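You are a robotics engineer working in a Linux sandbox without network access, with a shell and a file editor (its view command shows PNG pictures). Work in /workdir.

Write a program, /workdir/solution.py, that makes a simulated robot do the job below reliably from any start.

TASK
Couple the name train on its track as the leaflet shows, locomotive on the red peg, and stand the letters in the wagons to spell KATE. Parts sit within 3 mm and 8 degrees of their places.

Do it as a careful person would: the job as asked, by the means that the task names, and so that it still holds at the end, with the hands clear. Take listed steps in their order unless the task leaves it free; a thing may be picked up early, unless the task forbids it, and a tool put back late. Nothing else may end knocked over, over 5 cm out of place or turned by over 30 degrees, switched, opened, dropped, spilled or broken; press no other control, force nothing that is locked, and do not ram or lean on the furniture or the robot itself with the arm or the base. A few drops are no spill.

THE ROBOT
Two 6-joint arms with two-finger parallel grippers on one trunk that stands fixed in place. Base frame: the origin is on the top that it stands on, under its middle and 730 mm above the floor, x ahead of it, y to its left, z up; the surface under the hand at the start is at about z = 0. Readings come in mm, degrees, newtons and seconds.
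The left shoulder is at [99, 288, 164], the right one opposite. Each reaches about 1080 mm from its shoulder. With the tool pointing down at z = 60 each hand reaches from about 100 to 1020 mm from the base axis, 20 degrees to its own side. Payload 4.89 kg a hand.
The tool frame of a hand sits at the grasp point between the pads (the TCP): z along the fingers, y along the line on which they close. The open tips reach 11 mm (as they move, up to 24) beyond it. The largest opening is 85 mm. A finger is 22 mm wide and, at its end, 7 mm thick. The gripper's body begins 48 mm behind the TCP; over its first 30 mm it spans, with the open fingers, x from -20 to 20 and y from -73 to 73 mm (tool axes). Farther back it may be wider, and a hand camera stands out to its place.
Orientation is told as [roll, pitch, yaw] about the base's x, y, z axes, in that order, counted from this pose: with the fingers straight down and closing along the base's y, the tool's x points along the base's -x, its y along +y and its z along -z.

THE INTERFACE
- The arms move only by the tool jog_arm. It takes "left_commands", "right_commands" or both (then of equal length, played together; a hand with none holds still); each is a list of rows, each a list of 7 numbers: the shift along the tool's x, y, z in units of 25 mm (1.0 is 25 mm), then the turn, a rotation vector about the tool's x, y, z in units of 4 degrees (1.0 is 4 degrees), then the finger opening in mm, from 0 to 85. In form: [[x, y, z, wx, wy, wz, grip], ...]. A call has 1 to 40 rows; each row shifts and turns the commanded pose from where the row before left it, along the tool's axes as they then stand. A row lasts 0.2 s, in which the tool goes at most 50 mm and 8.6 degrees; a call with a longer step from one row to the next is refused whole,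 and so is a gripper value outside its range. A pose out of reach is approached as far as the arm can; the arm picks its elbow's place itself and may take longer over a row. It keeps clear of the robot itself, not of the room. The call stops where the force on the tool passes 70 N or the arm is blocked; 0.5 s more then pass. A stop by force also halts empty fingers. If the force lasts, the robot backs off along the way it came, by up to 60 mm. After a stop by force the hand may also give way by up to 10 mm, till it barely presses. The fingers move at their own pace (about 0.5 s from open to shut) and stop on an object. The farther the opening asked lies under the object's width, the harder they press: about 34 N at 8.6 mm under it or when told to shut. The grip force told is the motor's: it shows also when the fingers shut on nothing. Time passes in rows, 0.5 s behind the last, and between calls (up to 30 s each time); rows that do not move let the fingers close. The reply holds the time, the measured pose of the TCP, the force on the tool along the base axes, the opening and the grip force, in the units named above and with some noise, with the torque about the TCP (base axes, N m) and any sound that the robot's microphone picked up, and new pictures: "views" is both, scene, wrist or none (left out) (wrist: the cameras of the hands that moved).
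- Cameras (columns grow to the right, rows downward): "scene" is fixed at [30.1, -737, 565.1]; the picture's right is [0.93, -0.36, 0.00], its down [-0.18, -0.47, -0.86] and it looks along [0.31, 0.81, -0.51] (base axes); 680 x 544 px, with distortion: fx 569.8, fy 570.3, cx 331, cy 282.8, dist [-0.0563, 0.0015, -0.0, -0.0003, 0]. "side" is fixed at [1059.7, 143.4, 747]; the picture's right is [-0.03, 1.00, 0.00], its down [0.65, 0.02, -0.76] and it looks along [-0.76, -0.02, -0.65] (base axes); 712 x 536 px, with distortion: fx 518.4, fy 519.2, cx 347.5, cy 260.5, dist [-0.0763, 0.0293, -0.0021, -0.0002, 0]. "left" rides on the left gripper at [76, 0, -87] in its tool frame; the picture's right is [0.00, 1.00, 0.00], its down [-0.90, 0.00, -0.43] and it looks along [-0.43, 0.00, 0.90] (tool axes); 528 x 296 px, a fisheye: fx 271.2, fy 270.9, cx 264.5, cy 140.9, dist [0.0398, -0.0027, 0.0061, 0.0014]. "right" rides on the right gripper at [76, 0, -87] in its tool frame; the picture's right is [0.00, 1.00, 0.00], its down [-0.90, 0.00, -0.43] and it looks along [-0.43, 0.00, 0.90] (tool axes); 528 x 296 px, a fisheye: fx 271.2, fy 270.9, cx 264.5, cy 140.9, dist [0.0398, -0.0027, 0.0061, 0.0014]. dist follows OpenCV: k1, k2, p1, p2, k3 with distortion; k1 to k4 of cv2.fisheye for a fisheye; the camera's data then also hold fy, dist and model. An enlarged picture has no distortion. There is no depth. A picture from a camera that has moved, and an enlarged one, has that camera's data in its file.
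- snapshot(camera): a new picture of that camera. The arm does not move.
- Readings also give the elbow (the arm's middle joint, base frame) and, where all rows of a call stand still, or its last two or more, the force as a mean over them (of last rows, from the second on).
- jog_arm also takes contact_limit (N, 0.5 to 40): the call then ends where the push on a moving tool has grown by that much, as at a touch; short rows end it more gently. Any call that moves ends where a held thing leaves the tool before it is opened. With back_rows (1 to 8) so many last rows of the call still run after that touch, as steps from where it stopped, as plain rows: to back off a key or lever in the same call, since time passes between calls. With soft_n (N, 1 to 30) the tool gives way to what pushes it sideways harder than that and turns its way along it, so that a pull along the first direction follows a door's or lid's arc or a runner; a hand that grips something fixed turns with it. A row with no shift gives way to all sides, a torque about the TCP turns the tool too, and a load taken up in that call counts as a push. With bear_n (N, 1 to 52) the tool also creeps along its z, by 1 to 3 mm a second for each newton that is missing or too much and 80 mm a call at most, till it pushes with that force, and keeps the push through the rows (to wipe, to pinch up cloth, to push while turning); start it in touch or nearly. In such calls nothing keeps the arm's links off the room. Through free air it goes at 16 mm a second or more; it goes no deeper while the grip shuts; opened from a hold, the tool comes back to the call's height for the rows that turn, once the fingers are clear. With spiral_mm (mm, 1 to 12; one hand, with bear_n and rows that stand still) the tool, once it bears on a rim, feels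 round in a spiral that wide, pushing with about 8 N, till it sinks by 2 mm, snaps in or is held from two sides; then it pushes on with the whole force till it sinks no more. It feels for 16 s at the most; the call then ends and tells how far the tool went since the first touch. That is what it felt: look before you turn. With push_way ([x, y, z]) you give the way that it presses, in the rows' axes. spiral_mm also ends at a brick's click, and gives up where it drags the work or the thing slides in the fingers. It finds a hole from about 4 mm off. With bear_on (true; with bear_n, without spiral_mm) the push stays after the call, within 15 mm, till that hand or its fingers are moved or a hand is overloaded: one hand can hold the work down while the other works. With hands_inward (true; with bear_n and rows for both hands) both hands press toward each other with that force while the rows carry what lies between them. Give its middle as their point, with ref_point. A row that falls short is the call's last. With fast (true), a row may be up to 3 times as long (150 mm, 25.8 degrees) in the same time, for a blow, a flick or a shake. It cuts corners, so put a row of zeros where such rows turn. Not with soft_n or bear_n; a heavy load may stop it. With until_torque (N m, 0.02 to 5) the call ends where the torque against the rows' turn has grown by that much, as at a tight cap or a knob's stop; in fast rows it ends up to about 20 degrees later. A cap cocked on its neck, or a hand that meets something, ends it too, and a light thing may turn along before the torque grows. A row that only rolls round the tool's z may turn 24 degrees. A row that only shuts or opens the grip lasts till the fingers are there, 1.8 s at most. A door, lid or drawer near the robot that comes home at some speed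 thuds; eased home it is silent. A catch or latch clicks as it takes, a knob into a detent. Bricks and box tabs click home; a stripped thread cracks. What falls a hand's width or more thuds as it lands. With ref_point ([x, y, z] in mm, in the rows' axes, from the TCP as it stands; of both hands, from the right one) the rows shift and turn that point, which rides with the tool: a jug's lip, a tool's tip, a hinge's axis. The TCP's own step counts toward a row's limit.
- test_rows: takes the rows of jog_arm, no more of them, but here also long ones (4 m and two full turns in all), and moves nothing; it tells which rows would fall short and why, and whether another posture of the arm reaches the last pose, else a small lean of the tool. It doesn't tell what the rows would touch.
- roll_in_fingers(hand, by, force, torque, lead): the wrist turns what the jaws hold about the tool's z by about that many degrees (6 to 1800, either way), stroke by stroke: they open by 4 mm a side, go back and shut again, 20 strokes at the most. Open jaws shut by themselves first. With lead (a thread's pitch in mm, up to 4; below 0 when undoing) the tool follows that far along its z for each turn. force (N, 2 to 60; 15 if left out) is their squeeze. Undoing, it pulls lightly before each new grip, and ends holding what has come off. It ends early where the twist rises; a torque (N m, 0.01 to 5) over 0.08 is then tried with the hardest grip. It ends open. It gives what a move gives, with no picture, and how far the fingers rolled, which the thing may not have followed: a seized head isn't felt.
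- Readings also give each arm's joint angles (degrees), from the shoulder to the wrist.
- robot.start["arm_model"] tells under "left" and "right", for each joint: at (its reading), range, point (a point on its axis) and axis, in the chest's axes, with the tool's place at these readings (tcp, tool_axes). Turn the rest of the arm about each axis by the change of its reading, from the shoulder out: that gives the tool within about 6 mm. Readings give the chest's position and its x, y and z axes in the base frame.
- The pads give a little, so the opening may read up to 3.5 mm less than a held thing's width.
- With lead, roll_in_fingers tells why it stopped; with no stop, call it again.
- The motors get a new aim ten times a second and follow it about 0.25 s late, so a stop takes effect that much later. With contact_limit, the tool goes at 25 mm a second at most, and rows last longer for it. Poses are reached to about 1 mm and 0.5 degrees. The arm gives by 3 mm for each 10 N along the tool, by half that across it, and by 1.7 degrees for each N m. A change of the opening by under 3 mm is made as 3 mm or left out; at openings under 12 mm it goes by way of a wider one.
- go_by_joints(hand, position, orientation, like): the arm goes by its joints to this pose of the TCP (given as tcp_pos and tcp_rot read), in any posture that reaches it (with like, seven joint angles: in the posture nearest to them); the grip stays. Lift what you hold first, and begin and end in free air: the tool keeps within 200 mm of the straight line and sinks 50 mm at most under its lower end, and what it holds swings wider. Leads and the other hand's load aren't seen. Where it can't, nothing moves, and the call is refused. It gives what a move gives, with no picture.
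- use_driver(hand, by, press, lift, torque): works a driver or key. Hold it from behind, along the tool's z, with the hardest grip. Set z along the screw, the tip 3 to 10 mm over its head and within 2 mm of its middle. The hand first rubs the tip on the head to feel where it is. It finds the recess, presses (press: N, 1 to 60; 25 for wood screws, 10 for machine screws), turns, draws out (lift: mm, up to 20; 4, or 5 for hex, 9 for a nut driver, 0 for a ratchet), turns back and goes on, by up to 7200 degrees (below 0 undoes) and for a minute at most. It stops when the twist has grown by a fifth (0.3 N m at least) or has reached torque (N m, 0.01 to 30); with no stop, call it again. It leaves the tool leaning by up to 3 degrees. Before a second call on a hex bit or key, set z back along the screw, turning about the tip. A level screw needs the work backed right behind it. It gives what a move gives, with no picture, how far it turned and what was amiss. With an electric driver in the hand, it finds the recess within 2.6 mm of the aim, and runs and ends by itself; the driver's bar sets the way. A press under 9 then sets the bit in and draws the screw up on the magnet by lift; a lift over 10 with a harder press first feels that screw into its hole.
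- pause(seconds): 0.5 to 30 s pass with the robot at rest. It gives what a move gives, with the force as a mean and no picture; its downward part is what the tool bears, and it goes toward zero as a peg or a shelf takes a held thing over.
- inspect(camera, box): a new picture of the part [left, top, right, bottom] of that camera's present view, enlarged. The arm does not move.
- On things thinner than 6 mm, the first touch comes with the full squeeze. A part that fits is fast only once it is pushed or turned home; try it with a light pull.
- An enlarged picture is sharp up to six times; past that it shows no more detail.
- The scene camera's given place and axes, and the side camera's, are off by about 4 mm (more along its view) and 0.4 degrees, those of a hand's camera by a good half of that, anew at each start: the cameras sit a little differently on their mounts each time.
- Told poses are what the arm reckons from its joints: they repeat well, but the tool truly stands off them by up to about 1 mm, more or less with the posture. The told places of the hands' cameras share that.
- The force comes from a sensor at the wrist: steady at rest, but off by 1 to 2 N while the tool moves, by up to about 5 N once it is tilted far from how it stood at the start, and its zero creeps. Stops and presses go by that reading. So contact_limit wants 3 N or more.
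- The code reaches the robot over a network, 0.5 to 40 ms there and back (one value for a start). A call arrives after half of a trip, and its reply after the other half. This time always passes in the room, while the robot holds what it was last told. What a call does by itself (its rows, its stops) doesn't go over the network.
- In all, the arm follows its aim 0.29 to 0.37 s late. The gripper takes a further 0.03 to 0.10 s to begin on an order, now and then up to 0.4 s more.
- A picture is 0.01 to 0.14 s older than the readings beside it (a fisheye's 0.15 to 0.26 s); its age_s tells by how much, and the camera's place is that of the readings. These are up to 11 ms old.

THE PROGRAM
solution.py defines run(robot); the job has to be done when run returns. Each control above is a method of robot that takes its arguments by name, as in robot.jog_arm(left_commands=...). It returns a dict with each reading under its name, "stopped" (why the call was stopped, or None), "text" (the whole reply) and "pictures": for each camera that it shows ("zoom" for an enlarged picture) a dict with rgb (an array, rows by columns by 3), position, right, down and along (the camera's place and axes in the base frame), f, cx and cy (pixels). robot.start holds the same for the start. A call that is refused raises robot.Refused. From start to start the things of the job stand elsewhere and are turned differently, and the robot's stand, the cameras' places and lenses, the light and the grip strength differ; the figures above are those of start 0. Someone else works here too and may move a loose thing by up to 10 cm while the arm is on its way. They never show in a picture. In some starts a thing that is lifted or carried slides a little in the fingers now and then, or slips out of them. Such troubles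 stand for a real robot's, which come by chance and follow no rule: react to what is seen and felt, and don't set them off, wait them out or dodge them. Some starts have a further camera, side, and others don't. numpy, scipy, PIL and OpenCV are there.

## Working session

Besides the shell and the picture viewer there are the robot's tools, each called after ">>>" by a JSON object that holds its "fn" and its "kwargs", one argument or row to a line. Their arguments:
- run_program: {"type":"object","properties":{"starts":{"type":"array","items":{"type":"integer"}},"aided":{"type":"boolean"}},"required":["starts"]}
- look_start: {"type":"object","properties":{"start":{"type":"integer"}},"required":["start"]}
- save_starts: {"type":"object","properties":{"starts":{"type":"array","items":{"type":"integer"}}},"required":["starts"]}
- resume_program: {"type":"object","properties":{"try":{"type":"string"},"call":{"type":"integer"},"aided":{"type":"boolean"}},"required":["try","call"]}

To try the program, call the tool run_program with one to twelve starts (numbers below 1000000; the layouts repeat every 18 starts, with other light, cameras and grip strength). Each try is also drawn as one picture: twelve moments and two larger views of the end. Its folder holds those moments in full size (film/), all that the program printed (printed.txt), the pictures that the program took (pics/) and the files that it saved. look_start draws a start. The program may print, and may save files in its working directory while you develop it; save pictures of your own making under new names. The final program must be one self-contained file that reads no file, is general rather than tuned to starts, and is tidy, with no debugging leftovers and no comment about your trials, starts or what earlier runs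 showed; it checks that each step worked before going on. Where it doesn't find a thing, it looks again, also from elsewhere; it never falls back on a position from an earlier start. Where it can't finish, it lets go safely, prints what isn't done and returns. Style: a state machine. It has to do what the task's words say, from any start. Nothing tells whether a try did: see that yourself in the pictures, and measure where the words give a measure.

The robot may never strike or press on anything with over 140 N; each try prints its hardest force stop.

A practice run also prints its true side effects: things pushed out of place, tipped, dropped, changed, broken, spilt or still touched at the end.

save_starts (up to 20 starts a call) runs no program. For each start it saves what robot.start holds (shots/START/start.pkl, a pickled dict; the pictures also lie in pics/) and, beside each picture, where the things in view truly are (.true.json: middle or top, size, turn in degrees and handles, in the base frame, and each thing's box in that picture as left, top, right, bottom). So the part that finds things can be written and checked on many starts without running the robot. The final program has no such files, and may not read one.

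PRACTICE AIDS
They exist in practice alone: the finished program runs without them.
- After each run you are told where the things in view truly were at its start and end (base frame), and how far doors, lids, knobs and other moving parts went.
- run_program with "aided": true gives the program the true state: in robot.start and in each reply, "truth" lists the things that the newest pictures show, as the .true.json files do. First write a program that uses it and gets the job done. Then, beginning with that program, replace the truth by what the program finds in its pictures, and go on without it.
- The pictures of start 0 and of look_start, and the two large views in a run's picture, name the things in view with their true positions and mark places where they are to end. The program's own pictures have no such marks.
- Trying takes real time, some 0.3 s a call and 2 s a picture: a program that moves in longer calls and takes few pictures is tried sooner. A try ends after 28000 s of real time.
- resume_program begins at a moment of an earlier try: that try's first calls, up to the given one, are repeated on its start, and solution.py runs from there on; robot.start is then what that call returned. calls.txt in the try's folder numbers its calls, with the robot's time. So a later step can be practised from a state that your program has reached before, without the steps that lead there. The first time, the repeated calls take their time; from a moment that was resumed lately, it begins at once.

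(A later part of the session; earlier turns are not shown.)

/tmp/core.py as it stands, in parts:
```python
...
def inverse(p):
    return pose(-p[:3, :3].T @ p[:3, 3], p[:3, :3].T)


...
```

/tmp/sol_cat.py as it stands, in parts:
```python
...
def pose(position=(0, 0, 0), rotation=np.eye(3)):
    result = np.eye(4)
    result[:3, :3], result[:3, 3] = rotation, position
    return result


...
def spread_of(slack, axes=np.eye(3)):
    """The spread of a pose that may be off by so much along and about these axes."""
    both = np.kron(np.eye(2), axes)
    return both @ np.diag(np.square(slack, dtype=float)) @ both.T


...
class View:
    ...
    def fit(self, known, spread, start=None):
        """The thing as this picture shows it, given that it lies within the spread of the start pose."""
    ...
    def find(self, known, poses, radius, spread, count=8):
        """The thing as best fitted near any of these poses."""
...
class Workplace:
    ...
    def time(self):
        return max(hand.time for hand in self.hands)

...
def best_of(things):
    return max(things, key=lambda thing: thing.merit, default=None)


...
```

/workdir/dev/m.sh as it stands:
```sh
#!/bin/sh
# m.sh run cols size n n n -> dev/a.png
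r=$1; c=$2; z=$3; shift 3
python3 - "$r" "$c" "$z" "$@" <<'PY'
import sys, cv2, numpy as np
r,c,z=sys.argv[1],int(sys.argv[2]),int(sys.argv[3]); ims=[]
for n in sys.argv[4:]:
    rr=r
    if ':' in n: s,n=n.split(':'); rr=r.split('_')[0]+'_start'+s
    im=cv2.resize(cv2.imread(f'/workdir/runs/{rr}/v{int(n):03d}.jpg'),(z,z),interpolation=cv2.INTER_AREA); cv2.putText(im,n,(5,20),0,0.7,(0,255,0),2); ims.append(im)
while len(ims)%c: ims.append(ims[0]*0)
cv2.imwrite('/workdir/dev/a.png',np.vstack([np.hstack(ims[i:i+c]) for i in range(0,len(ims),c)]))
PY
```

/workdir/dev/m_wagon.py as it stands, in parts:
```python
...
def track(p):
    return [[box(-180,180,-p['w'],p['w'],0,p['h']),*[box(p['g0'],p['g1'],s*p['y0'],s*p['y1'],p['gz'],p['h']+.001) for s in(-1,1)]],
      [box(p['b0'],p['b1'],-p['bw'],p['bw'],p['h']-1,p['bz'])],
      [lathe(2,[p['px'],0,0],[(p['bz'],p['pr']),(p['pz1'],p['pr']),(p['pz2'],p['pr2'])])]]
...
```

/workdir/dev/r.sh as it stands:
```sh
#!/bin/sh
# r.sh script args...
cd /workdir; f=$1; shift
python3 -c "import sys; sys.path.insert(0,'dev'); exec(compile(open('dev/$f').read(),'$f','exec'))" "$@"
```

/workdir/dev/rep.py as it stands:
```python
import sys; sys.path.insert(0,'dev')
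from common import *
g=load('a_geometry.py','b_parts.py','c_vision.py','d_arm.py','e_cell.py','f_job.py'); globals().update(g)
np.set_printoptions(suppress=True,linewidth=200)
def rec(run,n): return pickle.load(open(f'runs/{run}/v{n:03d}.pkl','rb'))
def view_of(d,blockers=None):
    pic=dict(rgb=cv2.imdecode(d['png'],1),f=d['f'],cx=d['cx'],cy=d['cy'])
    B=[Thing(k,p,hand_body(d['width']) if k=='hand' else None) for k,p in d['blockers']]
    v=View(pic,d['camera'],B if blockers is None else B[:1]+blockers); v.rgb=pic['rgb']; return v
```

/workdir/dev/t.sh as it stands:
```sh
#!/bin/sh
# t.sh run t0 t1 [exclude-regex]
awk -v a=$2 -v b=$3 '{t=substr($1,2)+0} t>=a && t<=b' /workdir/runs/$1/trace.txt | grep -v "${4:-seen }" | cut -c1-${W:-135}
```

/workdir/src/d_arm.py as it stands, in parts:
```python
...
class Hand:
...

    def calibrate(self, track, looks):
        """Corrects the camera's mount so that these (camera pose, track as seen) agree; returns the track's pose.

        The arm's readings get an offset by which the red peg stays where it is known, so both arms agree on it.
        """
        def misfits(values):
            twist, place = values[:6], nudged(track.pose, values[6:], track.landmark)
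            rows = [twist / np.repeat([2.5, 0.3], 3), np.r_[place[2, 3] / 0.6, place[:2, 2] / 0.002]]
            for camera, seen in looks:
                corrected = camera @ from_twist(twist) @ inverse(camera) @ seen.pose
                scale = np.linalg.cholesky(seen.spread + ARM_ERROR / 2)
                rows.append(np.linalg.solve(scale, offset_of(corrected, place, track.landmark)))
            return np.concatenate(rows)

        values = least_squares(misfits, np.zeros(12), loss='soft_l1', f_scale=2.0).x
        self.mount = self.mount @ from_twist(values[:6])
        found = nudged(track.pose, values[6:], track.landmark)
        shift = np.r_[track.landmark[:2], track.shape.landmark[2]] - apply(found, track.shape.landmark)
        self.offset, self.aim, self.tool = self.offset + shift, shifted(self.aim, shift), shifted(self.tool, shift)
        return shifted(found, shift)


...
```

```bash
cd /workdir; for f in runs/0{09,10,11,12}_start*/trace.txt; do awk -v f=$f '/CALIBRATE/{c=1} /CHOOSE/{c=0} /view/{v=$3} c && /find track/ {s=substr($4,2)+0; if (s<0.66) print f, v, $4, $5, $6, $7, $8, $9, $10}' $f; done | cut -c6-; dev/m.sh 012_start46 2 600 14 15
```

```text
009_start20/trace.txt 18 s0.62 sh0.39 d [0.15 3.82 1.18 0.19
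009_start22/trace.txt 12 s0.63 sh0.34 d [ 0.66 -0.83 1.32
009_start22/trace.txt 16 s0.49 sh0.32 d [ 3.1 -1.56 2.36
009_start22/trace.txt 17 s0.48 sh0.32 d [ 1.98 0.36 0.09
009_start22/trace.txt 19 s0.39 sh0.43 d [-2.83 -1.69 2.62 0.02
009_start23/trace.txt 17 s0.62 sh0.40 d [-0.19 5.92 2.04 0.17
009_start25/trace.txt 12 s0.37 sh0.35 d [-5.37 -3.17 1.61 0.42
009_start27/trace.txt 14 s0.61 sh0.39 d [ 4.14 -1.67 -1.85
009_start28/trace.txt 17 s0.40 sh0.41 d [ 2.79 -0.3 -0.27
009_start29/trace.txt 17 s0.61 sh0.41 d [ 6.13 4.63 -2.6
009_start31/trace.txt 17 s0.60 sh0.40 d [ 3.6 -3.32 -5.31
010_start17/trace.txt 13 s0.63 sh0.39 d [ 1.23 2.39 -1.09
010_start23/trace.txt 17 s0.62 sh0.39 d [-0. 6.51 2.55 0.17
010_start27/trace.txt 14 s0.47 sh0.39 d [ 2.7 -1.26 -2.3
011_start37/trace.txt 17 s0.41 sh0.40 d [ 0.89 -6.2 -0.86
012_start37/trace.txt 13 s0.59 sh0.41 d [-4.08 -9.08 -0.74 -0.36
012_start37/trace.txt 17 s0.59 sh0.40 d [ 4.25 -2.85 -1.09
012_start44/trace.txt 13 s0.31 sh0.41 d [-0.17 -0.08 0.05 -0.03
012_start46/trace.txt 15 s0.52 sh0.38 d [-21.68 -1.02 -1.44 0.32
012_start46/trace.txt 91 s0.65 sh0.23 d [ 6.52 3.15 2.
012_start46/trace.txt 93 s0.43 sh0.23 d [-7.31 1.89 -1.66 0.83
012_start46/trace.txt 95 s0.55 sh0.29 d [ 3.1 -1.2 0.02
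```

View /workdir/dev/a.png

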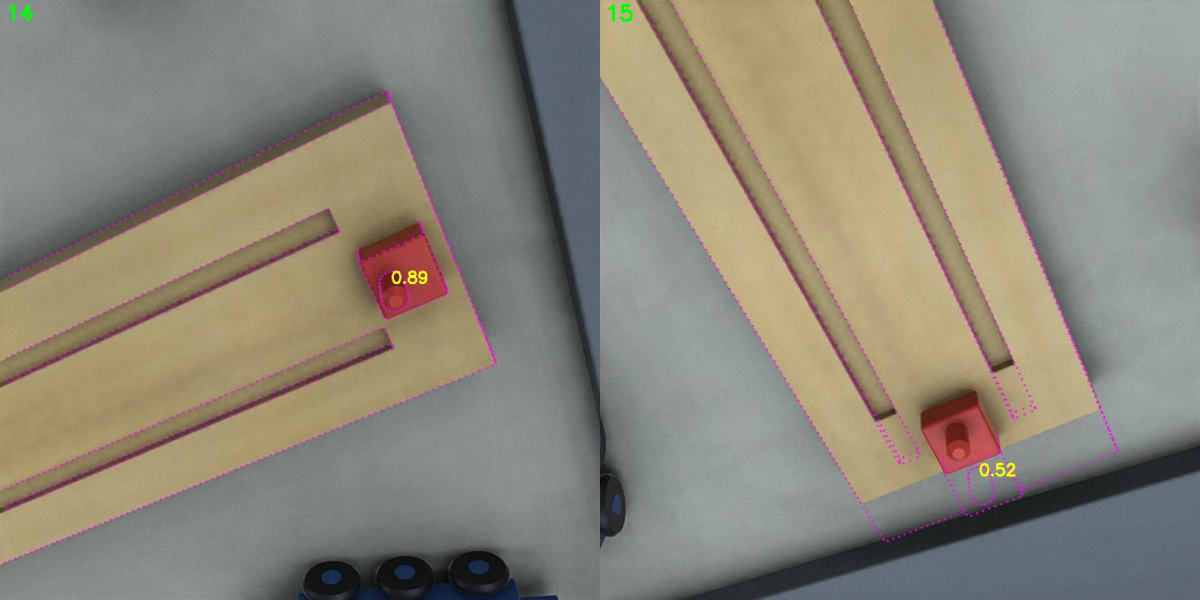

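```bash
cd /workdir; cat > dev/h_cal.py <<'E'
from rep import *
import re
for f in sorted(glob.glob('runs/009_start*')+glob.glob('runs/01[0-2]_start*')):
    run=f[5:]; out=[]
    for n in range(10,24):
        try: d=rec(run,n)
        except FileNotFoundError: break
        if d['state']!='calibrate': continue
        v=view_of(d); track=[b for b in v.blockers if b.kind=='track'][0]; sp=spread_of([20, 20, 6, 1, 1, 3])
        a=v.find(track,[track.pose],12,sp,1)
        if a.merit>0.7: continue
        b=best_of(v.find(track,[track.pose@pose(k*X)],6,sp,1) for k in (-9,0,9))
        c=best_of(v.fit(track,sp,a.pose@pose(k*X)) for k in range(-20,21,5))
        dx=lambda t:(inverse(track.pose)@t.pose)[0,3]
        out.append(f'{n}: {a.merit:.2f}@{dx(a):.1f} {b.merit:.2f}@{dx(b):.1f} {c.merit:.2f}@{dx(c):.1f} |')
    if out: print(run,*out)
E
dev/r.sh h_cal.py
```

```text
009_start20 18: 0.62@0.1 0.90@-2.6 0.62@0.1 |
009_start22 15: 0.68@-0.1 0.70@-0.1 0.70@-0.1 | 17: 0.67@2.0 0.67@2.0 0.67@2.0 | 18: 0.69@-3.2 0.69@-3.2 0.69@-3.2 | 19: 0.64@-2.8 0.64@-2.8 0.64@-2.9 |
009_start23 17: 0.62@-0.2 0.89@-3.0 0.62@-0.2 |
009_start25 12: 0.37@-5.4 0.87@0.8 0.86@0.9 |
009_start27 14: 0.61@4.1 0.90@1.2 0.61@4.2 |
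009_start28 17: 0.40@2.8 0.87@1.7 0.87@1.7 |
009_start29 17: 0.61@6.1 0.61@6.1 0.87@3.3 |
009_start31 17: 0.60@3.6 0.89@0.7 0.61@3.6 |
010_start17 13: 0.63@1.2 0.89@-1.7 0.63@1.3 |
010_start23 17: 0.62@-0.0 0.89@-2.8 0.62@-0.0 |
010_start27 14: 0.47@2.7 0.90@1.6 0.90@1.6 |
011_start37 17: 0.41@0.9 0.89@-0.2 0.89@-0.1 |
012_start37 13: 0.59@-4.1 0.88@-1.5 0.88@-1.5 | 17: 0.59@4.3 0.89@1.6 0.60@4.3 |
012_start44 13: 0.31@-0.2 0.88@-2.6 0.88@-2.6 |
012_start46 15: 0.52@-21.7 0.86@-6.8 0.86@-6.8 |
```

```bash
cd /workdir; cat > dev/h_cal.py <<'E'
from rep import *
import re
worst=[]; tt=0
for f in sorted(glob.glob('runs/009_start*')+glob.glob('runs/01[0-2]_start*')):
    run=f[5:]; out=[]
    for n in range(10,24):
        try: d=rec(run,n)
        except FileNotFoundError: break
        if d['state']!='calibrate': continue
        v=view_of(d); track=[b for b in v.blockers if b.kind=='track'][0]; sp=spread_of([20, 20, 6, 1, 1, 3])
        a=v.find(track,[track.pose],12,sp,1)
        t0=time.time()
        c=best_of(v.fit(track,spread_of([1,1,1,1,1,1]),a.pose@pose(k*X)) for k in range(-21,22,3)); tt+=time.time()-t0
        dx=lambda t:(inverse(track.pose)@t.pose)[0,3]
        worst.append(c.merit)
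        if a.merit<0.7 or abs(dx(a)-dx(c))>0.3: out.append(f'{n}: {a.merit:.2f}@{dx(a):.1f} {c.merit:.2f}@{dx(c):.1f} |')
    if out: print(run,*out)
print(np.sort(worst)[:20].round(2), tt/len(worst))
E
dev/r.sh h_cal.py
```

```text
009_start20 18: 0.62@0.1 0.90@-2.6 |
009_start22 15: 0.68@-0.1 0.70@-0.1 | 17: 0.67@2.0 0.67@1.9 | 18: 0.69@-3.2 0.69@-3.2 | 19: 0.64@-2.8 0.64@-2.8 |
009_start23 17: 0.62@-0.2 0.89@-3.0 |
009_start25 12: 0.37@-5.4 0.86@0.9 |
009_start27 14: 0.61@4.1 0.90@1.2 |
009_start28 17: 0.40@2.8 0.87@1.7 |
009_start29 17: 0.61@6.1 0.87@3.3 |
009_start31 17: 0.60@3.6 0.89@0.7 |
010_start17 13: 0.63@1.2 0.89@-1.7 |
010_start23 17: 0.62@-0.0 0.89@-2.8 |
010_start27 14: 0.47@2.7 0.90@1.6 |
011_start37 17: 0.41@0.9 0.88@-0.1 |
012_start37 13: 0.59@-4.1 0.88@-1.5 | 17: 0.59@4.3 0.89@1.5 |
012_start44 13: 0.31@-0.2 0.88@-2.7 |
012_start46 15: 0.52@-21.7 0.86@-6.8 |
[0.64 0.67 0.69 0.7  0.78 0.79 0.79 0.79 0.79 0.79 0.79 0.79 0.79 0.8  0.8  0.8  0.8  0.8  0.81 0.81] 0.49284718732039134
```

```bash
cd /workdir; W=160 dev/t.sh 012_start39 249 355 'seen \|find [KATELN]\|fit \|travel' | grep -v "CHOOSE\|LOOK_R" | head -60
```

```text
[249]   STOPPED practice: let go
[249] RECOVER step 1 call 131 the arm was stopped on its way
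[256]   grip 85 -> 84.8 F [0.3, 0.1, -0.5]
[256]   view 33
[256] INSPECT step 1 call 137 
[260]   view 34
[263]   view 35
[263]   home? True locomotive [-0.21 -0.05  0.    0.15  0.36 -0.14]
[263] EXAMINE step 1 call 143 wagon [215.6 -33.4  15.4] yaw 70.0 tilt 178.6 up [ 0.01  0.02 -1.  ]
[266]   view 36
[266]     find wagon s0.69 sh1.00 d [ 0.94 -0.37 -0.28  1.47 -0.66  0.09]
[266] MAKE_PLAN step 1 call 146 wagon [215.  -32.4  15.9] yaw 69.9 tilt 179.8 up [-0. -0. -1.]
[266] PICK step 1 call 148 left w73.9 o85.0 cost 5.8 z [ 0.   -0.57  0.82] x [ 0.   -0.82 -0.57] stop [ 204. -163.   24.]
[273]   view 37
[273]     find wagon s0.59 sh1.00 d [-0.21  1.02  0.01 -0.44 -0.45 -0.34]
[275]   feel left to [240.7 -41.5  57.6] off [-0.2  0.2  0.1] F [-1.0, -1.4, 0.4]
[279]   feel left to [221.8 -35.1  28.9] off [-0.3  0.   0.5] F [-0.6, -1.3, -0.1]
[281]   grip 0 -> 60.8 F [0.1, -1.2, 6.8]
[281] RECOVER step 1 call 154 the fingers did not close on the part as meant
[284]   grip 71 -> 71.6 F [-1.4, -1.0, 0.0]
[287]   feel left to [249.9 -44.8  72.9] off [-1.3  0.6 -2.8] F [-1.6, -1.2, -0.2]
[288] EXAMINE step 1 call 158 wagon [153.4 171.1  15.1] yaw 90.8 tilt 1.2 up [-0.    0.02  1.  ]
[292]   grip 85 -> 85.0 F [-1.7, -2.4, -0.3]
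[292]   view 38
[292]     find wagon s0.75 sh1.00 d [-0.16 -0.04 -0.28 -0.96 -0.39 -0.5 ]
[292] MAKE_PLAN step 1 call 162 wagon [153.3 170.7  15. ] yaw 90.4 tilt 0.3 up [0. 0. 1.]
[292] PICK step 1 call 164 left w26 o48 cost 0.0 z [ 0.  0. -1.] x [-1.  0.  0.] stop None
[300]   view 39
[300]     find wagon s0.68 sh1.00 d [ 0.27  0.34  0.68 -0.23  0.23  0.12]
[302]   feel left to [152.9 172.   79.5] off [-0.3  0.2 -1.2] F [0.0, 0.1, 0.4]
[306]   feel left to [152.9 172.   44.5] off [0.1 0.2 0.8] F [0.5, -0.2, 0.2]
[308]   grip 0 -> 26.0 F [0.1, -0.4, 0.0]
[310]   feel left to [152.9 172.   58.5] off [-0.4  0.5  0.5] F [0.5, 0.1, -0.3]
[310] PUT_IN_PLACE step 1 call 171 
[314]   view 40
[314]     find wagon s0.70 sh0.77 d [-0.    0.01 -0.72 -0.2   0.05 -0.05]
[317]   feel left to [340.2 -61.3  67.3] off [0.2 0.1 1.3] F [0.2, 0.0, 0.5]
[317]   view 41
[317]     find wagon s0.68 sh0.74 d [ 0.17  0.12 -0.22  0.39 -0.09  0.07]
[319]   feel left to [339.5 -66.9  68.2] off [ 0.4  0.  -0.5] F [0.4, 0.4, -0.4]
[319]   view 42
[319]     find wagon s0.66 sh0.65 d [ 0.21  0.03 -0.29  0.09 -0.01  0.05]
[322]   feel left to [339.5 -66.9  54.3] off [ 0.4 -0.1  1.7] F [-0.3, -0.9, 4.5]
[322]   view 43
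[322]     find wagon s0.37 sh0.51 d [-2.36 -0.16  2.19 -0.65 15.01 -0.26]
[322]   home? True wagon [ 0.12 -0.6   0.81 -0.65  0.11  0.07]
[322] LET_GO step 1 call 180 
[324]   grip 36 -> 36.0 F [0.0, -0.7, 0.3]
[328]   feel left to [340.  -66.9 105.9] off [ 0.3  0.  -2.8] F [-0.1, 0.0, 0.0]
[328]   view 44
[328]   home? True wagon [ 0.05 -0.43  0.55 -0.14  0.14  0.07]
[328] ACCEPT step 1 call 183 
[328] EXAMINE step 2 call 183 wagon [216.  -33.1  15.8] yaw 70.3 tilt 179.3 up [-0.01  0.01 -1.  ]
[334]   grip 85 -> 85.0 F [1.1, -0.1, -0.5]
[334]   view 45
[334]     find wagon s0.69 sh1.00 d [-7.28 -7.22  0.1   0.62  0.38  4.51]
[334] MAKE_PLAN step 2 call 187 wagon [206.5 -37.3  15.8] yaw 65.8 tilt 179.6 up [-0. -0. -1.]
[334] PICK step 2 call 189 left w73.9 o85.0 cost 5.8 z [ 0.   -0.57  0.82] x [ 0.   -0.82 -0.57] stop [228.  67.  24.]
[340]   view 46
[340]     find wagon s0.59 sh1.00 d [ 0.2   1.09  0.16 -1.22 -0.42 -0.32]
```

```bash
cd /workdir; W=150 dev/t.sh 012_start39 792 900 'fit \|find [KTELNwl]\|seen [KTELNwl]' | grep -v "CHOOSE\|LOOK_R\|home" | head -50; echo; W=150 dev/t.sh 012_start44 595 680 'fit \|find [KAELNwl]\|seen [KAELNwl]' | grep -v "CHOOSE\|home" | head -30;  W=170 dev/t.sh 012_start44 874 990 'fit \|find [KAELNwl]\|seen [KAELNwl]\|feel' | grep -v "CHOOSE\|home" | head -30
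```

```text
[792]   STOPPED practice: let go
[792] RECOVER step 6 call 426 the arm was stopped on its way
[798]   travel left [296.  31. 358.] tilt 6 True
[799]   grip 85 -> 84.8 F [0.3, 0.1, 0.3]
[799]   view 93
[799]     seen A [380.  -62.7  26. ] yaw 80.4 tilt 116.2 s0.73 sh0.92
[799] INSPECT step 6 call 432 
[804]   travel left [ 328. -146.  148.] tilt 8 True
[804]   view 94
[807]   travel left [ 296. -102.  194.] tilt 19 True
[807]   view 95
[810]   travel left [306. -30. 180.] tilt 19 True
[810]   view 96
[812]   travel left [314.  31. 180.] tilt 19 True
[812]   view 97
[815]   travel left [323.  93. 180.] tilt 19 True
[815]   view 98
[818]   travel left [331. 154. 180.] tilt 19 True
[818]   view 99
[823]   travel left [382. -41. 212.] tilt 19 True
[823]   view 100
[823] EXAMINE step 6 call 453 A [380.  -62.7  26. ] yaw 80.4 tilt 116.2 up [-0.02  0.9  -0.44]
[825]   travel left [435. -28. 196.] tilt 20 True
[825]   view 101
[825]     find A s0.74 sh1.00 d [-2.33 -5.81  9.81 -2.23  1.08  0.22]
[825]     seen A [385.6 -66.2  16.4] yaw 81.1 tilt 114.6 s0.72 sh1.00
[825] MAKE_PLAN step 6 call 456 A [386.2 -65.8  17.4] yaw 81.3 tilt 114.0 up [-0.01  0.91 -0.41]
[834]   travel left [125. 150. 650.] tilt 0 True
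[834] PICK step 6 call 460 right w24 o46 cost 8.0 z [ 0. -1.  0.] x [ 0.  0. -1.] stop [219. -15.   4.]
[840]   travel right [426. -71.  83.] tilt 24 True
[840]   view 102
[840]     find A s0.72 sh1.00 d [-1.56 -2.64 -0.19  0.01 -0.2  -0.08]
[842]   feel right to [416.2 -71.7  62.4] off [0.3 0.  0.2] F [-0.1, 0.2, 0.4]
[846]   feel right to [402.  -69.8  30.5] off [0.3 0.  0.1] F [0.0, 0.5, 0.3]
[847]   grip 0 -> 24.4 F [-0.1, 0.2, 0.5]
[849]   feel right to [402.  -69.8  44.5] off [ 0.1 -0.2  0.2] F [0.1, 0.3, -0.2]
[849] SET_DOWN step 6 call 467 the arm was stopped on its way
[853]   travel right [248.   6.  62.] tilt 0 True
[853]   view 103
[853]     find A s0.74 sh1.00 d [ 0.24 -0.54 -0.54  0.13  0.29 -0.03]
[855]   feel right to [248.3   5.5  43.2] off [ 0.7 -0.2  0.3] F [0.1, -0.1, -0.1]
[859]   STOPPED stopped in row 17 (right hand): the force on the tool changed by as much as was asked; the commanded pose now lies on the row's line, 
[859]   feel right to [248.3   5.5  23.2] off [0.8 0.1 3.3] F [0.6, -0.1, 0.5]
[860]   grip 34 -> 34.0 F [0.5, 0.0, 0.1]
[864]   feel right to [249.1   5.8  76.5] off [-0.  -0.3 -0.5] F [0.3, 0.4, 0.1]
[864] EXAMINE step 6 call 474 A [240.8   0.    4.3] yaw 126.4 tilt 90.2 up [-0.  1. -0.]
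[866]   travel right [188. -34. 173.] tilt 20 True
[868]   grip 85 -> 85.0 F [0.9, 0.3, 0.1]
[868]   view 104
[868]     find A s0.20 sh1.00 d [-0.6   0.25 -0.61 -0.03 -0.04 -0.05]

[595]   STOPPED practice: let go
[595] RECOVER step 7 call 341 the arm was stopped on its way
[597] LOOK_ROUND step 7 call 343 
[600]   travel right [ 360. -133.  356.] tilt 5 True
[602]   grip 85 -> 85.0 F [-0.9, 0.4, 0.1]
[602]   view 87
[602]     seen T [407.8 -83.1  31.5] yaw 99.2 tilt 94.7 s0.57 sh0.47
[605]   travel right [402. -75. 356.] tilt 5 True
[605]   view 88
[605]     seen T [406.  -83.8  31.8] yaw -104.6 tilt 87.6 s0.55 sh0.50
[610]   travel right [ 287. -180.  356.] tilt 5 True
[610]   view 89
[614]   travel right [ 370. -254.  356.] tilt 5 True
[614]   view 90
[614]     seen T [408.3 -76.2  31.3] yaw -162.8 tilt 90.1 s0.54 sh0.45
[614] INSPECT step 7 call 356 
[624]   travel right [390. 145. 146.] tilt 7 True
[624]   view 91
[627]   travel right [354. 103. 192.] tilt 18 True
[627]   view 92
[629]   travel right [358.  30. 178.] tilt 18 True
[629]   view 93
[632]   travel right [362. -31. 178.] tilt 18 True
[632]   view 94
[634]   travel right [366. -93. 178.] tilt 18 True
[634]   view 95
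[637]   travel right [ 370. -154.  178.] tilt 18 True
[637]   view 96
[642]   travel right [436.  36. 210.] tilt 18 True
[642]   view 97
[874]   travel left [272. 524. 321.] tilt 38 True
[874]   view 125
[874] SEARCH step 7 call 488 the part was not found
[878]   travel left [343.  45. 345.] tilt 12 True
[878]   view 126
[878]     seen T [407.3 -95.3  34.2] yaw -81.0 tilt 84.5 s0.72 sh0.50
[884]   travel left [385. 103. 345.] tilt 12 True
[884]   view 127
[884]     seen T [404.9 -96.7  34.7] yaw -92.0 tilt 84.4 s0.59 sh0.51
[889]   travel left [270.  -2. 345.] tilt 12 True
[889]   view 128
[895]   travel left [125. 150. 650.] tilt 0 True
[899]   travel right [ 340. -150.  345.] tilt 11 True
[899]   view 129
[899]     seen T [406.9 -86.9  40.4] yaw -99.0 tilt 86.7 s0.57 sh0.73
[899] EXAMINE step 7 call 502 T [406.9 -86.9  40.4] yaw -99.0 tilt 86.7 up [-1.   -0.01  0.06]
[909]   travel right [454. -42. 208.] tilt 19 True
[909]   view 130
[909]     find T s0.68 sh0.71 d [-2.53 -6.37  2.06 -0.88 -0.5   1.42]
[909] MAKE_PLAN step 7 call 505 T [401.  -89.1  43.3] yaw -76.3 tilt 86.2 up [-1.    0.01  0.07]
[909]   OVER no hand finds a way to take the part
[909] EXAMINE step 7 call 505 T [401.  -89.1  43.3] yaw -76.3 tilt 86.2 up [-1.    0.01  0.07]
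[917]   travel right [338. -71. 211.] tilt 19 True
[917]   view 131
[917]     find T s0.74 sh0.79 d [-3.36  5.19 -1.51  0.92  0.93 -1.37]
[917] MAKE_PLAN step 7 call 508 T [405.6 -87.   46.2] yaw -99.9 tilt 87.1 up [-1.   -0.01  0.05]
[917] PICK step 7 call 510 right w8 o30 cost 4.0 z [ 0.71  0.   -0.71] x [ 0.71 -0.    0.71] stop None
[925]   travel right [ 409. -137.  105.] tilt 42 True
[925]   view 132
[925]     find T s0.69 sh1.00 d [-2.2  -2.12 -0.08 -0.15  0.01  0.5 ]
```

```bash
cd /workdir && ls && ls src dev && wc -l src/* dev/trace.py && cat src/d_arm.py
```

```text
dev
pics
runs
shots
solution.py
src
start0
dev:
a.png
an_reach.py
an_reach2.py
an_reach3.py
b.png
build.sh
common.py
ed.py
h_cal.py
h_load.py
h_rev.py
h_sup.py
lib0.py
loco_fit.pkl
m.sh
m0.png
m1.png
m_let.py
m_wagon.py
meas.py
mont.py
o_fall.py
o_grasp.py
o_plan.py
r.sh
rep.py
slid.py
summ.py
t.sh
t_reach.py
t_survey.py
trace.py
track_fit.pkl
v_leaflet.py
v_survey.py
wagon_fit.pkl
x.py

src:
a_geometry.py
b_parts.py
c_vision.py
d_arm.py
e_cell.py
f_job.py
  246 src/a_geometry.py
  125 src/b_parts.py
  271 src/c_vision.py
  320 src/d_arm.py
  371 src/e_cell.py
  403 src/f_job.py
  124 dev/trace.py
 1860 total


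# -------------------------------------------------------------------------------------- arms

DOWN = np.diag([-1.0, 1.0, -1.0])
WIDE_OPEN = 85.0
LONGEST_ROW = (46.0, 8.2)


def finger_reach(width):
    """How far the finger tips stand beyond the TCP at this opening."""
    return np.sqrt(57.15 ** 2 - (width / 2 - 5) ** 2) - 32.3


def hand_body(width):
    """The gripper in its tool frame, for what it hides from its own camera."""
    inner, tip = width / 2, finger_reach(width)
    solids = [Solid(None, box((-38, 38), (-45, 45), (-150, -75))), Solid(None, box((-20, 20), (-35, 35), (-75, -48)))]
    for side in (-1, 1):
        joint = box((-15, 15), (inner + 2, inner + 28), (tip - 34,))
        pieces = (box((-11.5, 11.5), (inner, inner + 8), (tip - 39, tip + 0.7)),
                  np.vstack([box((-8, 8), (inner + 7, inner + 15), (tip - 4,)), joint]),
                  np.vstack([box((-20, 20), (5, 73), (-70,)), joint]))
        solids += [Solid(None, piece * (1, side, 1)) for piece in pieces]
    return Body(solids)


@functools.cache
def finger_balls(width):
    """Balls that fill the two fingers, in the tool frame."""
    inner, tip = width / 2, finger_reach(width)
    finger = np.vstack([beads((-8, inner + 3.5, tip - back), (8, inner + 3.5, tip - back), 3.5, 4) for back in (3.3, 10, 18, 28)]
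                       + [beads((-3, inner + 10, tip - back), (3, inner + 10, tip - back), radius, 2)
                          for back, radius in ((10, 5), (20, 7))]
                       + [beads((0, inner + 14, tip - 36), (0, inner / 3 + 38, -52), 16, 3)])
    return np.vstack([finger, finger * (1, -1, 1, 1)])


PALM_BALLS = np.vstack([beads((0, -45, -66), (0, 45, -66), 22, 5), beads((0, 0, -102), (0, 0, -135), 42, 2),
                        beads((-40, -8, -92), (-40, 8, -92), 18, 2), beads((-40, 0, -110), (60, 0, -110), 20, 2),
                        beads((83, -8, -99), (83, 8, -99), 21, 2)])


@dataclass
class Posture:
    """An arm at one tool pose: the balls that fill its fixed end, its forearm and its wrist."""
    root: np.ndarray
    forearm: np.ndarray
    wrist: np.ndarray
    stretch: float


@dataclass
class Screen:
    """Balls that stand in the way of sight."""
    balls: np.ndarray

    def hides(self, points, eye):
        offsets = self.balls[:, :3] - eye
        along = (unit(points - eye) @ offsets.T).clip(0, np.linalg.norm(points - eye, axis=1, keepdims=True))
        nearest = unit(points - eye)[:, None] * along[..., None]
        return (np.linalg.norm(nearest - offsets, axis=2) < self.balls[:, 3]).any(1)


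class Linkage:
    """The geometry of one arm, in the elbow-up posture that it starts in."""

    def __init__(self, start, side):
        model = start['arm_model'][side]
        foot, shoulder, _, elbow, bend, twist, _ = np.array(model['point']) + start['chest position']
        inward = unit(shoulder - foot)
        wrist = np.array(model['point'][6]) + start['chest position']
        tcp = np.array(model['tcp']) + start['chest position']
        self.sign = 1 if side == 'left' else -1
        self.foot = foot
        self.shoulder_offset = (shoulder - foot) @ inward
        self.wrist_offset = (twist - foot) @ inward
        self.upper = np.linalg.norm(np.cross(elbow - shoulder, inward))
        self.lower = np.linalg.norm(np.cross(bend - elbow, inward))
        self.knuckle = (wrist - twist) @ unit(model['axis'][5]) * self.sign
        self.tool = (tcp - twist) @ np.array(model['tool_axes'][2])

    def axes(self, wrist, pointing):
        """The arm's forward and inward directions and the axis of its fifth joint."""
        x, y = (wrist - self.foot)[:2]
        heading = np.arctan2(y, x) + self.sign * np.arcsin(min(1, self.wrist_offset / np.hypot(x, y)))
        forward = np.array([np.cos(heading), np.sin(heading), 0])
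        right = np.array([forward[1], -forward[0], 0])
        return forward, self.sign * right, unit(np.cross(right, pointing))

    def coordinates(self, tool):
        """A tool pose as the wrist's bearing, radius and height, the pointing direction and the spin."""
        wrist = tool[:3, 3] - self.tool * tool[:3, 2]
        fifth = self.axes(wrist, tool[:3, 2])[2]
        x, y = (wrist - self.foot)[:2]
        spin = np.arctan2(-fifth @ tool[:3, 1], -fifth @ tool[:3, 0])
        return np.r_[np.arctan2(y, x), np.hypot(x, y), wrist[2], tool[:3, 2], spin]

    def tool_pose(self, coordinates):
        bearing, radius, height, *pointing, spin = coordinates
        pointing = unit(pointing)
        wrist = np.r_[self.foot[:2] + radius * np.array([np.cos(bearing), np.sin(bearing)]), height]
        fifth = self.axes(wrist, pointing)[2]
        x = np.sin(spin) * np.cross(pointing, fifth) - np.cos(spin) * fifth
        return pose(wrist + self.tool * pointing, np.c_[x, np.cross(pointing, x), pointing])

    def posture(self, tool):
        """The Posture for a tool pose, or None where the joints do not reach it."""
        pointing = tool[:3, 2]
        wrist = tool[:3, 3] - self.tool * pointing
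        forward, inward, fifth = self.axes(wrist, pointing)
        twist = wrist - self.knuckle * fifth
        bend = twist - self.wrist_offset * inward
        out, up = (bend - self.foot) @ forward, bend[2] - self.foot[2]
        span = np.hypot(out, up)
        if (not 140 < span < self.upper + self.lower - 14 or (wrist - self.foot) @ forward < 60
                or abs(pointing @ inward) > 0.93 or fifth @ tool[:3, 0] > np.cos(np.radians(9))):
            return None
        rise = np.arctan2(up, out) + np.arccos((self.upper ** 2 + span ** 2 - self.lower ** 2) / (2 * self.upper * span))
        elbow = self.foot + self.upper * (np.cos(rise) * forward + np.sin(rise) * Z)
        side = self.shoulder_offset * inward
        root = [beads(self.foot * (1, 1, 0.1), self.foot * (1, 1, 0.4), 72, 2), beads(self.foot * (1, 1, 0.7), self.foot * (1, 1, 1.1), 62, 2),
                beads(self.foot + side / 2, self.foot + side, 64, 2), beads(self.foot + side, elbow + side, 54, 9)]
        forearm = [beads(elbow + side, elbow, 60, 3), beads(elbow, bend, 42, 10)]
        wrists = [beads(bend - 15 * inward, twist, 42, 4), beads(twist - 15 * fifth, wrist, 42, 3),
                  beads(wrist - 15 * pointing, wrist + 80 * pointing, 42, 3)]
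        return Posture(np.vstack(root), np.vstack(forearm), np.vstack(wrists), span / (self.upper + self.lower))

    def effort(self, start, end):
        """About how many rows the way from start to end takes."""
        change = np.abs(self.coordinates(end) - self.coordinates(start))
        return max(gap(start, end)[0] / LONGEST_ROW[0], np.degrees(change[[0, 3, 4, 5, 6]].sum()) / LONGEST_ROW[1])

    def route(self, start, end):
        """Tool poses from start to end that swing round the arm's foot and keep the last joint in range."""
        stations = np.linspace(self.coordinates(start), self.coordinates(end), int(4 * self.effort(start, end)) + 2)
        poses = [start, *map(self.tool_pose, stations[1:-1]), end]
        poses = [p for a, b in zip(poses, poses[1:]) for p in line(a, b)]
        kept = [start]
        for here, following in zip(poses, poses[1:]):
            if not within(kept[-1], following, *LONGEST_ROW):
                kept.append(here)
        return kept[1:] + [end]


def carried(p, balls):
    return np.c_[apply(p, balls[:, :3]), balls[:, 3]]


def room_between(a, b):
    return (cdist(a[:, :3], b[:, :3]) - a[:, 3:] - b[:, 3]).min()


def line(start, end, step=35.0):
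    """Poses along the straight way from start to end, at most step mm and 8 degrees apart."""
    twist = to_twist(inverse(start) @ end)
    count = int(max(np.linalg.norm(twist[:3]) / step, np.linalg.norm(twist[3:]) / 8)) + 1
    return [start @ from_twist(twist * (i + 1) / count) for i in range(count)]


def backed(tool, distance):
    return shifted(tool, -distance * tool[:3, 2])


class Mishap(Exception):
    """A step did not go as planned."""


class Hand:
    """One arm with its gripper and its camera; load is the thing it holds, at hold in the tool's frame."""

    def __init__(self, robot, side):
        self.robot, self.side = robot, side
        self.linkage = Linkage(robot.start, side)
        self.load = self.hold = None
        self.opening, self.offset = WIDE_OPEN, np.zeros(3)
        self.read(robot.start)
        self.aim = self.tool
        self.lens = robot.start['pictures'][side]
        axes = Rotation.from_matrix(np.array([self.lens[name] for name in ('right', 'down', 'along')]).T).as_matrix()
        self.mount = inverse(self.tool) @ pose(self.lens['position'], axes)
        self.rest = pose((125, 150 * self.linkage.sign, 650), turn(Z, -50 * self.linkage.sign) @ DOWN)
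        self.halfway = pose((310, 60 * self.linkage.sign, 240), DOWN)
        self.balls_at_rest = self.balls(self.rest)

    def read(self, reply):
        rotation = Rotation.from_euler('xyz', reply[self.side + '_tcp_rot'], degrees=True).as_matrix()
        self.tool = pose(reply[self.side + '_tcp_pos'] + self.offset, rotation @ DOWN)
        self.time = reply['time_s']
        self.width = float(np.clip(reply[self.side + '_gripper_width'], 0, WIDE_OPEN))
        if self.load:
            self.load.pose = self.tool @ self.hold

    def rows(self, path):
        twists = [to_twist(inverse(a) @ b) for a, b in zip([self.aim, *path], path)]
        return {self.side + '_commands': [[*map(float, twist / np.repeat([25, 4], 3)), float(self.opening)] for twist in twists]}

    def reaches(self, path):
        """Whether the robot says that it can follow this path."""
        try:
            reply = self.robot.test_rows(**self.rows([path[i] for i in np.unique(np.linspace(0, len(path) - 1, 40).astype(int))]))
        except self.robot.Refused:
            return False
        return 'fall short' not in reply['text']

    def follow(self, path, **options):
        """Moves the tool along the path and lets it settle; tells whether it got to the end."""
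        path = [*path, path[-1], path[-1]]
        for first in range(0, len(path), 40):
            stretch = path[first:first + 40]
            reply = self.robot.jog_arm(**self.rows(stretch), **options)
            self.read(reply)
            self.aim = stretch[-1] if within(stretch[-1], self.tool, 0.9, 0.5) and not reply['stopped'] else self.tool
            if reply['stopped'] or not within(stretch[-1], self.tool, 5, 3):
                return False
        return True

    def feel_to(self, goal, step, force=8.0):
        """Goes straight to the goal unless it touches something; tells how far short it ended."""
        self.follow(line(self.aim, goal, step), contact_limit=force)
        return np.linalg.norm(self.tool[:3, 3] - goal[:3, 3])

    def grip(self, opening):
        self.opening = opening
        self.read(self.robot.jog_arm(**self.rows([self.aim])))

    def take(self, thing, hold):
        self.load, self.hold, thing.pose = thing, hold, self.tool @ hold

    def balls(self, tool):
        posture = self.linkage.posture(tool)
        balls = [carried(tool, np.vstack([finger_balls(round(self.width)), PALM_BALLS]))]
        return np.vstack(balls + ([posture.root, posture.forearm, posture.wrist] if posture else []))

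    def aiming_at(self, target, direction, distance, over):
        """The tool pose from which the camera looks this way at the target; over turns the hand about."""
        right = unit(np.cross(Z, direction)) * (1 if over else -1)
        camera = pose(target - distance * direction, np.c_[right, np.cross(direction, right), direction])
        return camera @ pose(rotation=turn(X, -9)) @ inverse(self.mount)

    def view(self, target, radius, blockers):
        """An enlarged picture of what lies within this radius of the target."""
        local = apply(inverse(self.tool @ self.mount), target)
        size = np.array(self.lens['rgb'].shape[1::-1])
        half = int(np.clip(self.lens['f'] * np.arctan2(radius, np.linalg.norm(local)), 44, size[1] // 2))
        middle = (self.lens['cx'], self.lens['cy']) + self.lens['f'] * np.radians(angle_between(local, Z)) * unit(local[:2])
        middle = np.clip(middle.round(), half, size - half)
        reply = self.robot.inspect(camera=self.side, box=[int(v) for v in (*(middle - half), *(middle + half))])
        own = Thing('hand', self.tool, hand_body(self.width))
        return View(reply['pictures']['zoom'], self.tool @ self.mount, [own, *blockers])

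    def calibrate(self, track, looks):
        """Corrects the camera's mount so that these (camera pose, track as seen) agree; returns the track's pose.

        The arm's readings get an offset by which the red peg stays where it is known, so both arms agree on it.
        """
        def misfits(values):
            twist, place = values[:6], nudged(track.pose, values[6:], track.landmark)
            rows = [twist / np.repeat([2.5, 0.3], 3), np.r_[place[2, 3] / 0.6, place[:2, 2] / 0.002]]
            for camera, seen in looks:
                corrected = camera @ from_twist(twist) @ inverse(camera) @ seen.pose
                scale = np.linalg.cholesky(seen.spread + ARM_ERROR / 2)
                rows.append(np.linalg.solve(scale, offset_of(corrected, place, track.landmark)))
            return np.concatenate(rows)

        values = least_squares(misfits, np.zeros(12), loss='soft_l1', f_scale=2.0).x
        self.mount = self.mount @ from_twist(values[:6])
        found = nudged(track.pose, values[6:], track.landmark)
        shift = np.r_[track.landmark[:2], track.shape.landmark[2]] - apply(found, track.shape.landmark)
        self.offset, self.aim, self.tool = self.offset + shift, shifted(self.aim, shift), shifted(self.tool, shift)
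        return shifted(found, shift)


@dataclass(eq=False)
class Grasp:
    """A way to hold a part: the tool's pose in the part's frame, the width held, and how ill it is liked."""
    tool: np.ndarray
    width: float
    opening: float
    cost: float


# Each grip: the axis along which the fingers close, the width held, where the tips go, the way they point,
# by how much they may lean from that, and its cost. A part's first grip is the usual one; the slanting
# ones turn a part that has fallen over, and the rest only take it to where there is more room.
ASLANT, ANY_LEAN, SOME_LEAN = -Y - Z, (-15, 15, -28, 28), (-25, 25)
LETTER_ENDS = {'K': (34, 42.5), 'A': (24, 24), 'T': (34, 39.5), 'E': (30, 39.5)}
GRIPS = {
    'wagon': [(Y, 26, (0, 0, 19.5), -Z, ANY_LEAN, 0),
              (X, 46, (0, 5, 25.5), ASLANT, (-4, -12), 5), (X, 73.9, (-1, -3.5, 15.5), Z - Y, (-10, 10), 5),
              (X, 46, (0, 7, 20), -Y, (), 8), (Z, 29.5, (0, 0, 15.2), -Y, SOME_LEAN, 8),
              (Y, 38, (0, 0, 17), Z, SOME_LEAN, 8), (X, 73.9, (-1, 0, 19), Z, (), 9)],
    'locomotive': [(Y, 23.2, (-7, 0, 21.5), -Z, (-15, -28), 0),
                   (X, 64.2, (-0.2, -1.5, 32), ASLANT, (-11, 11), 5), (X, 65, (0, -2.5, 45.5), Z - Y, (), 5),
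                   (X, 64.2, (-0.2, -2, 36), -Y, (), 8), (Z, 57, (20, 0, 28.5), -Y, SOME_LEAN, 8),
                   (Y, 38, (0, 0, 18), Z, SOME_LEAN, 8)],
    **{letter: [(Y, 8, (0, 0, 20), -Z, ANY_LEAN, 0),
                (Y, 8, (0, 0, 22), -X - Z, (-10, 10), 4), (Y, 8, (0, 0, 28), Z - X, (), 5),
                (X, width, (0, 4.5, height), ASLANT, (), 5),
                (Y, 8, (-3, 0, 24), -X, (-15, 15), 8), (Y, 8, (0, 0, 30), Z, SOME_LEAN, 8),
                (X, width, (0, -3, height + 11), -Y, (), 8), (Z, 51, (0, -3, 25.5), -Y, SOME_LEAN, 8)]
       for letter, (width, height) in LETTER_ENDS.items()}}


def grasps_of(kind):
    """A part's grips from either side, with each lean, with the camera either way, and opened wide or narrowly."""
    grasps = []
    for axis, width, tip, way, leans, cost in GRIPS[kind]:
        mirrors = [(1, 1, 1), (-1, 1, 1) if way[0] else (1, -1, 1)][:1 + way[:2].any()]
        for mirror, lean, sense in itertools.product(mirrors, (0, *leans), (1, -1)):
            pointing = turn(axis, lean) @ unit(way) * mirror
            lifted = (tip - 9 * abs(np.sin(np.radians(lean))) * unit(way)) * mirror
            tool = pose(lifted - finger_reach(width) * pointing, np.c_[np.cross(sense * axis, pointing), sense * axis, pointing])
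            unliked = 0 if cost else 3 * (sense < 0) if kind in HITCH else sense > 0
            grasps += [Grasp(tool, width, min(width + play, WIDE_OPEN), cost + abs(lean) / 12 + unliked + extra)
                       for play, extra in ((22, 0), (11, 1))]
    return grasps


GRASPS = {kind: grasps_of(kind) for kind in GRIPS}
```

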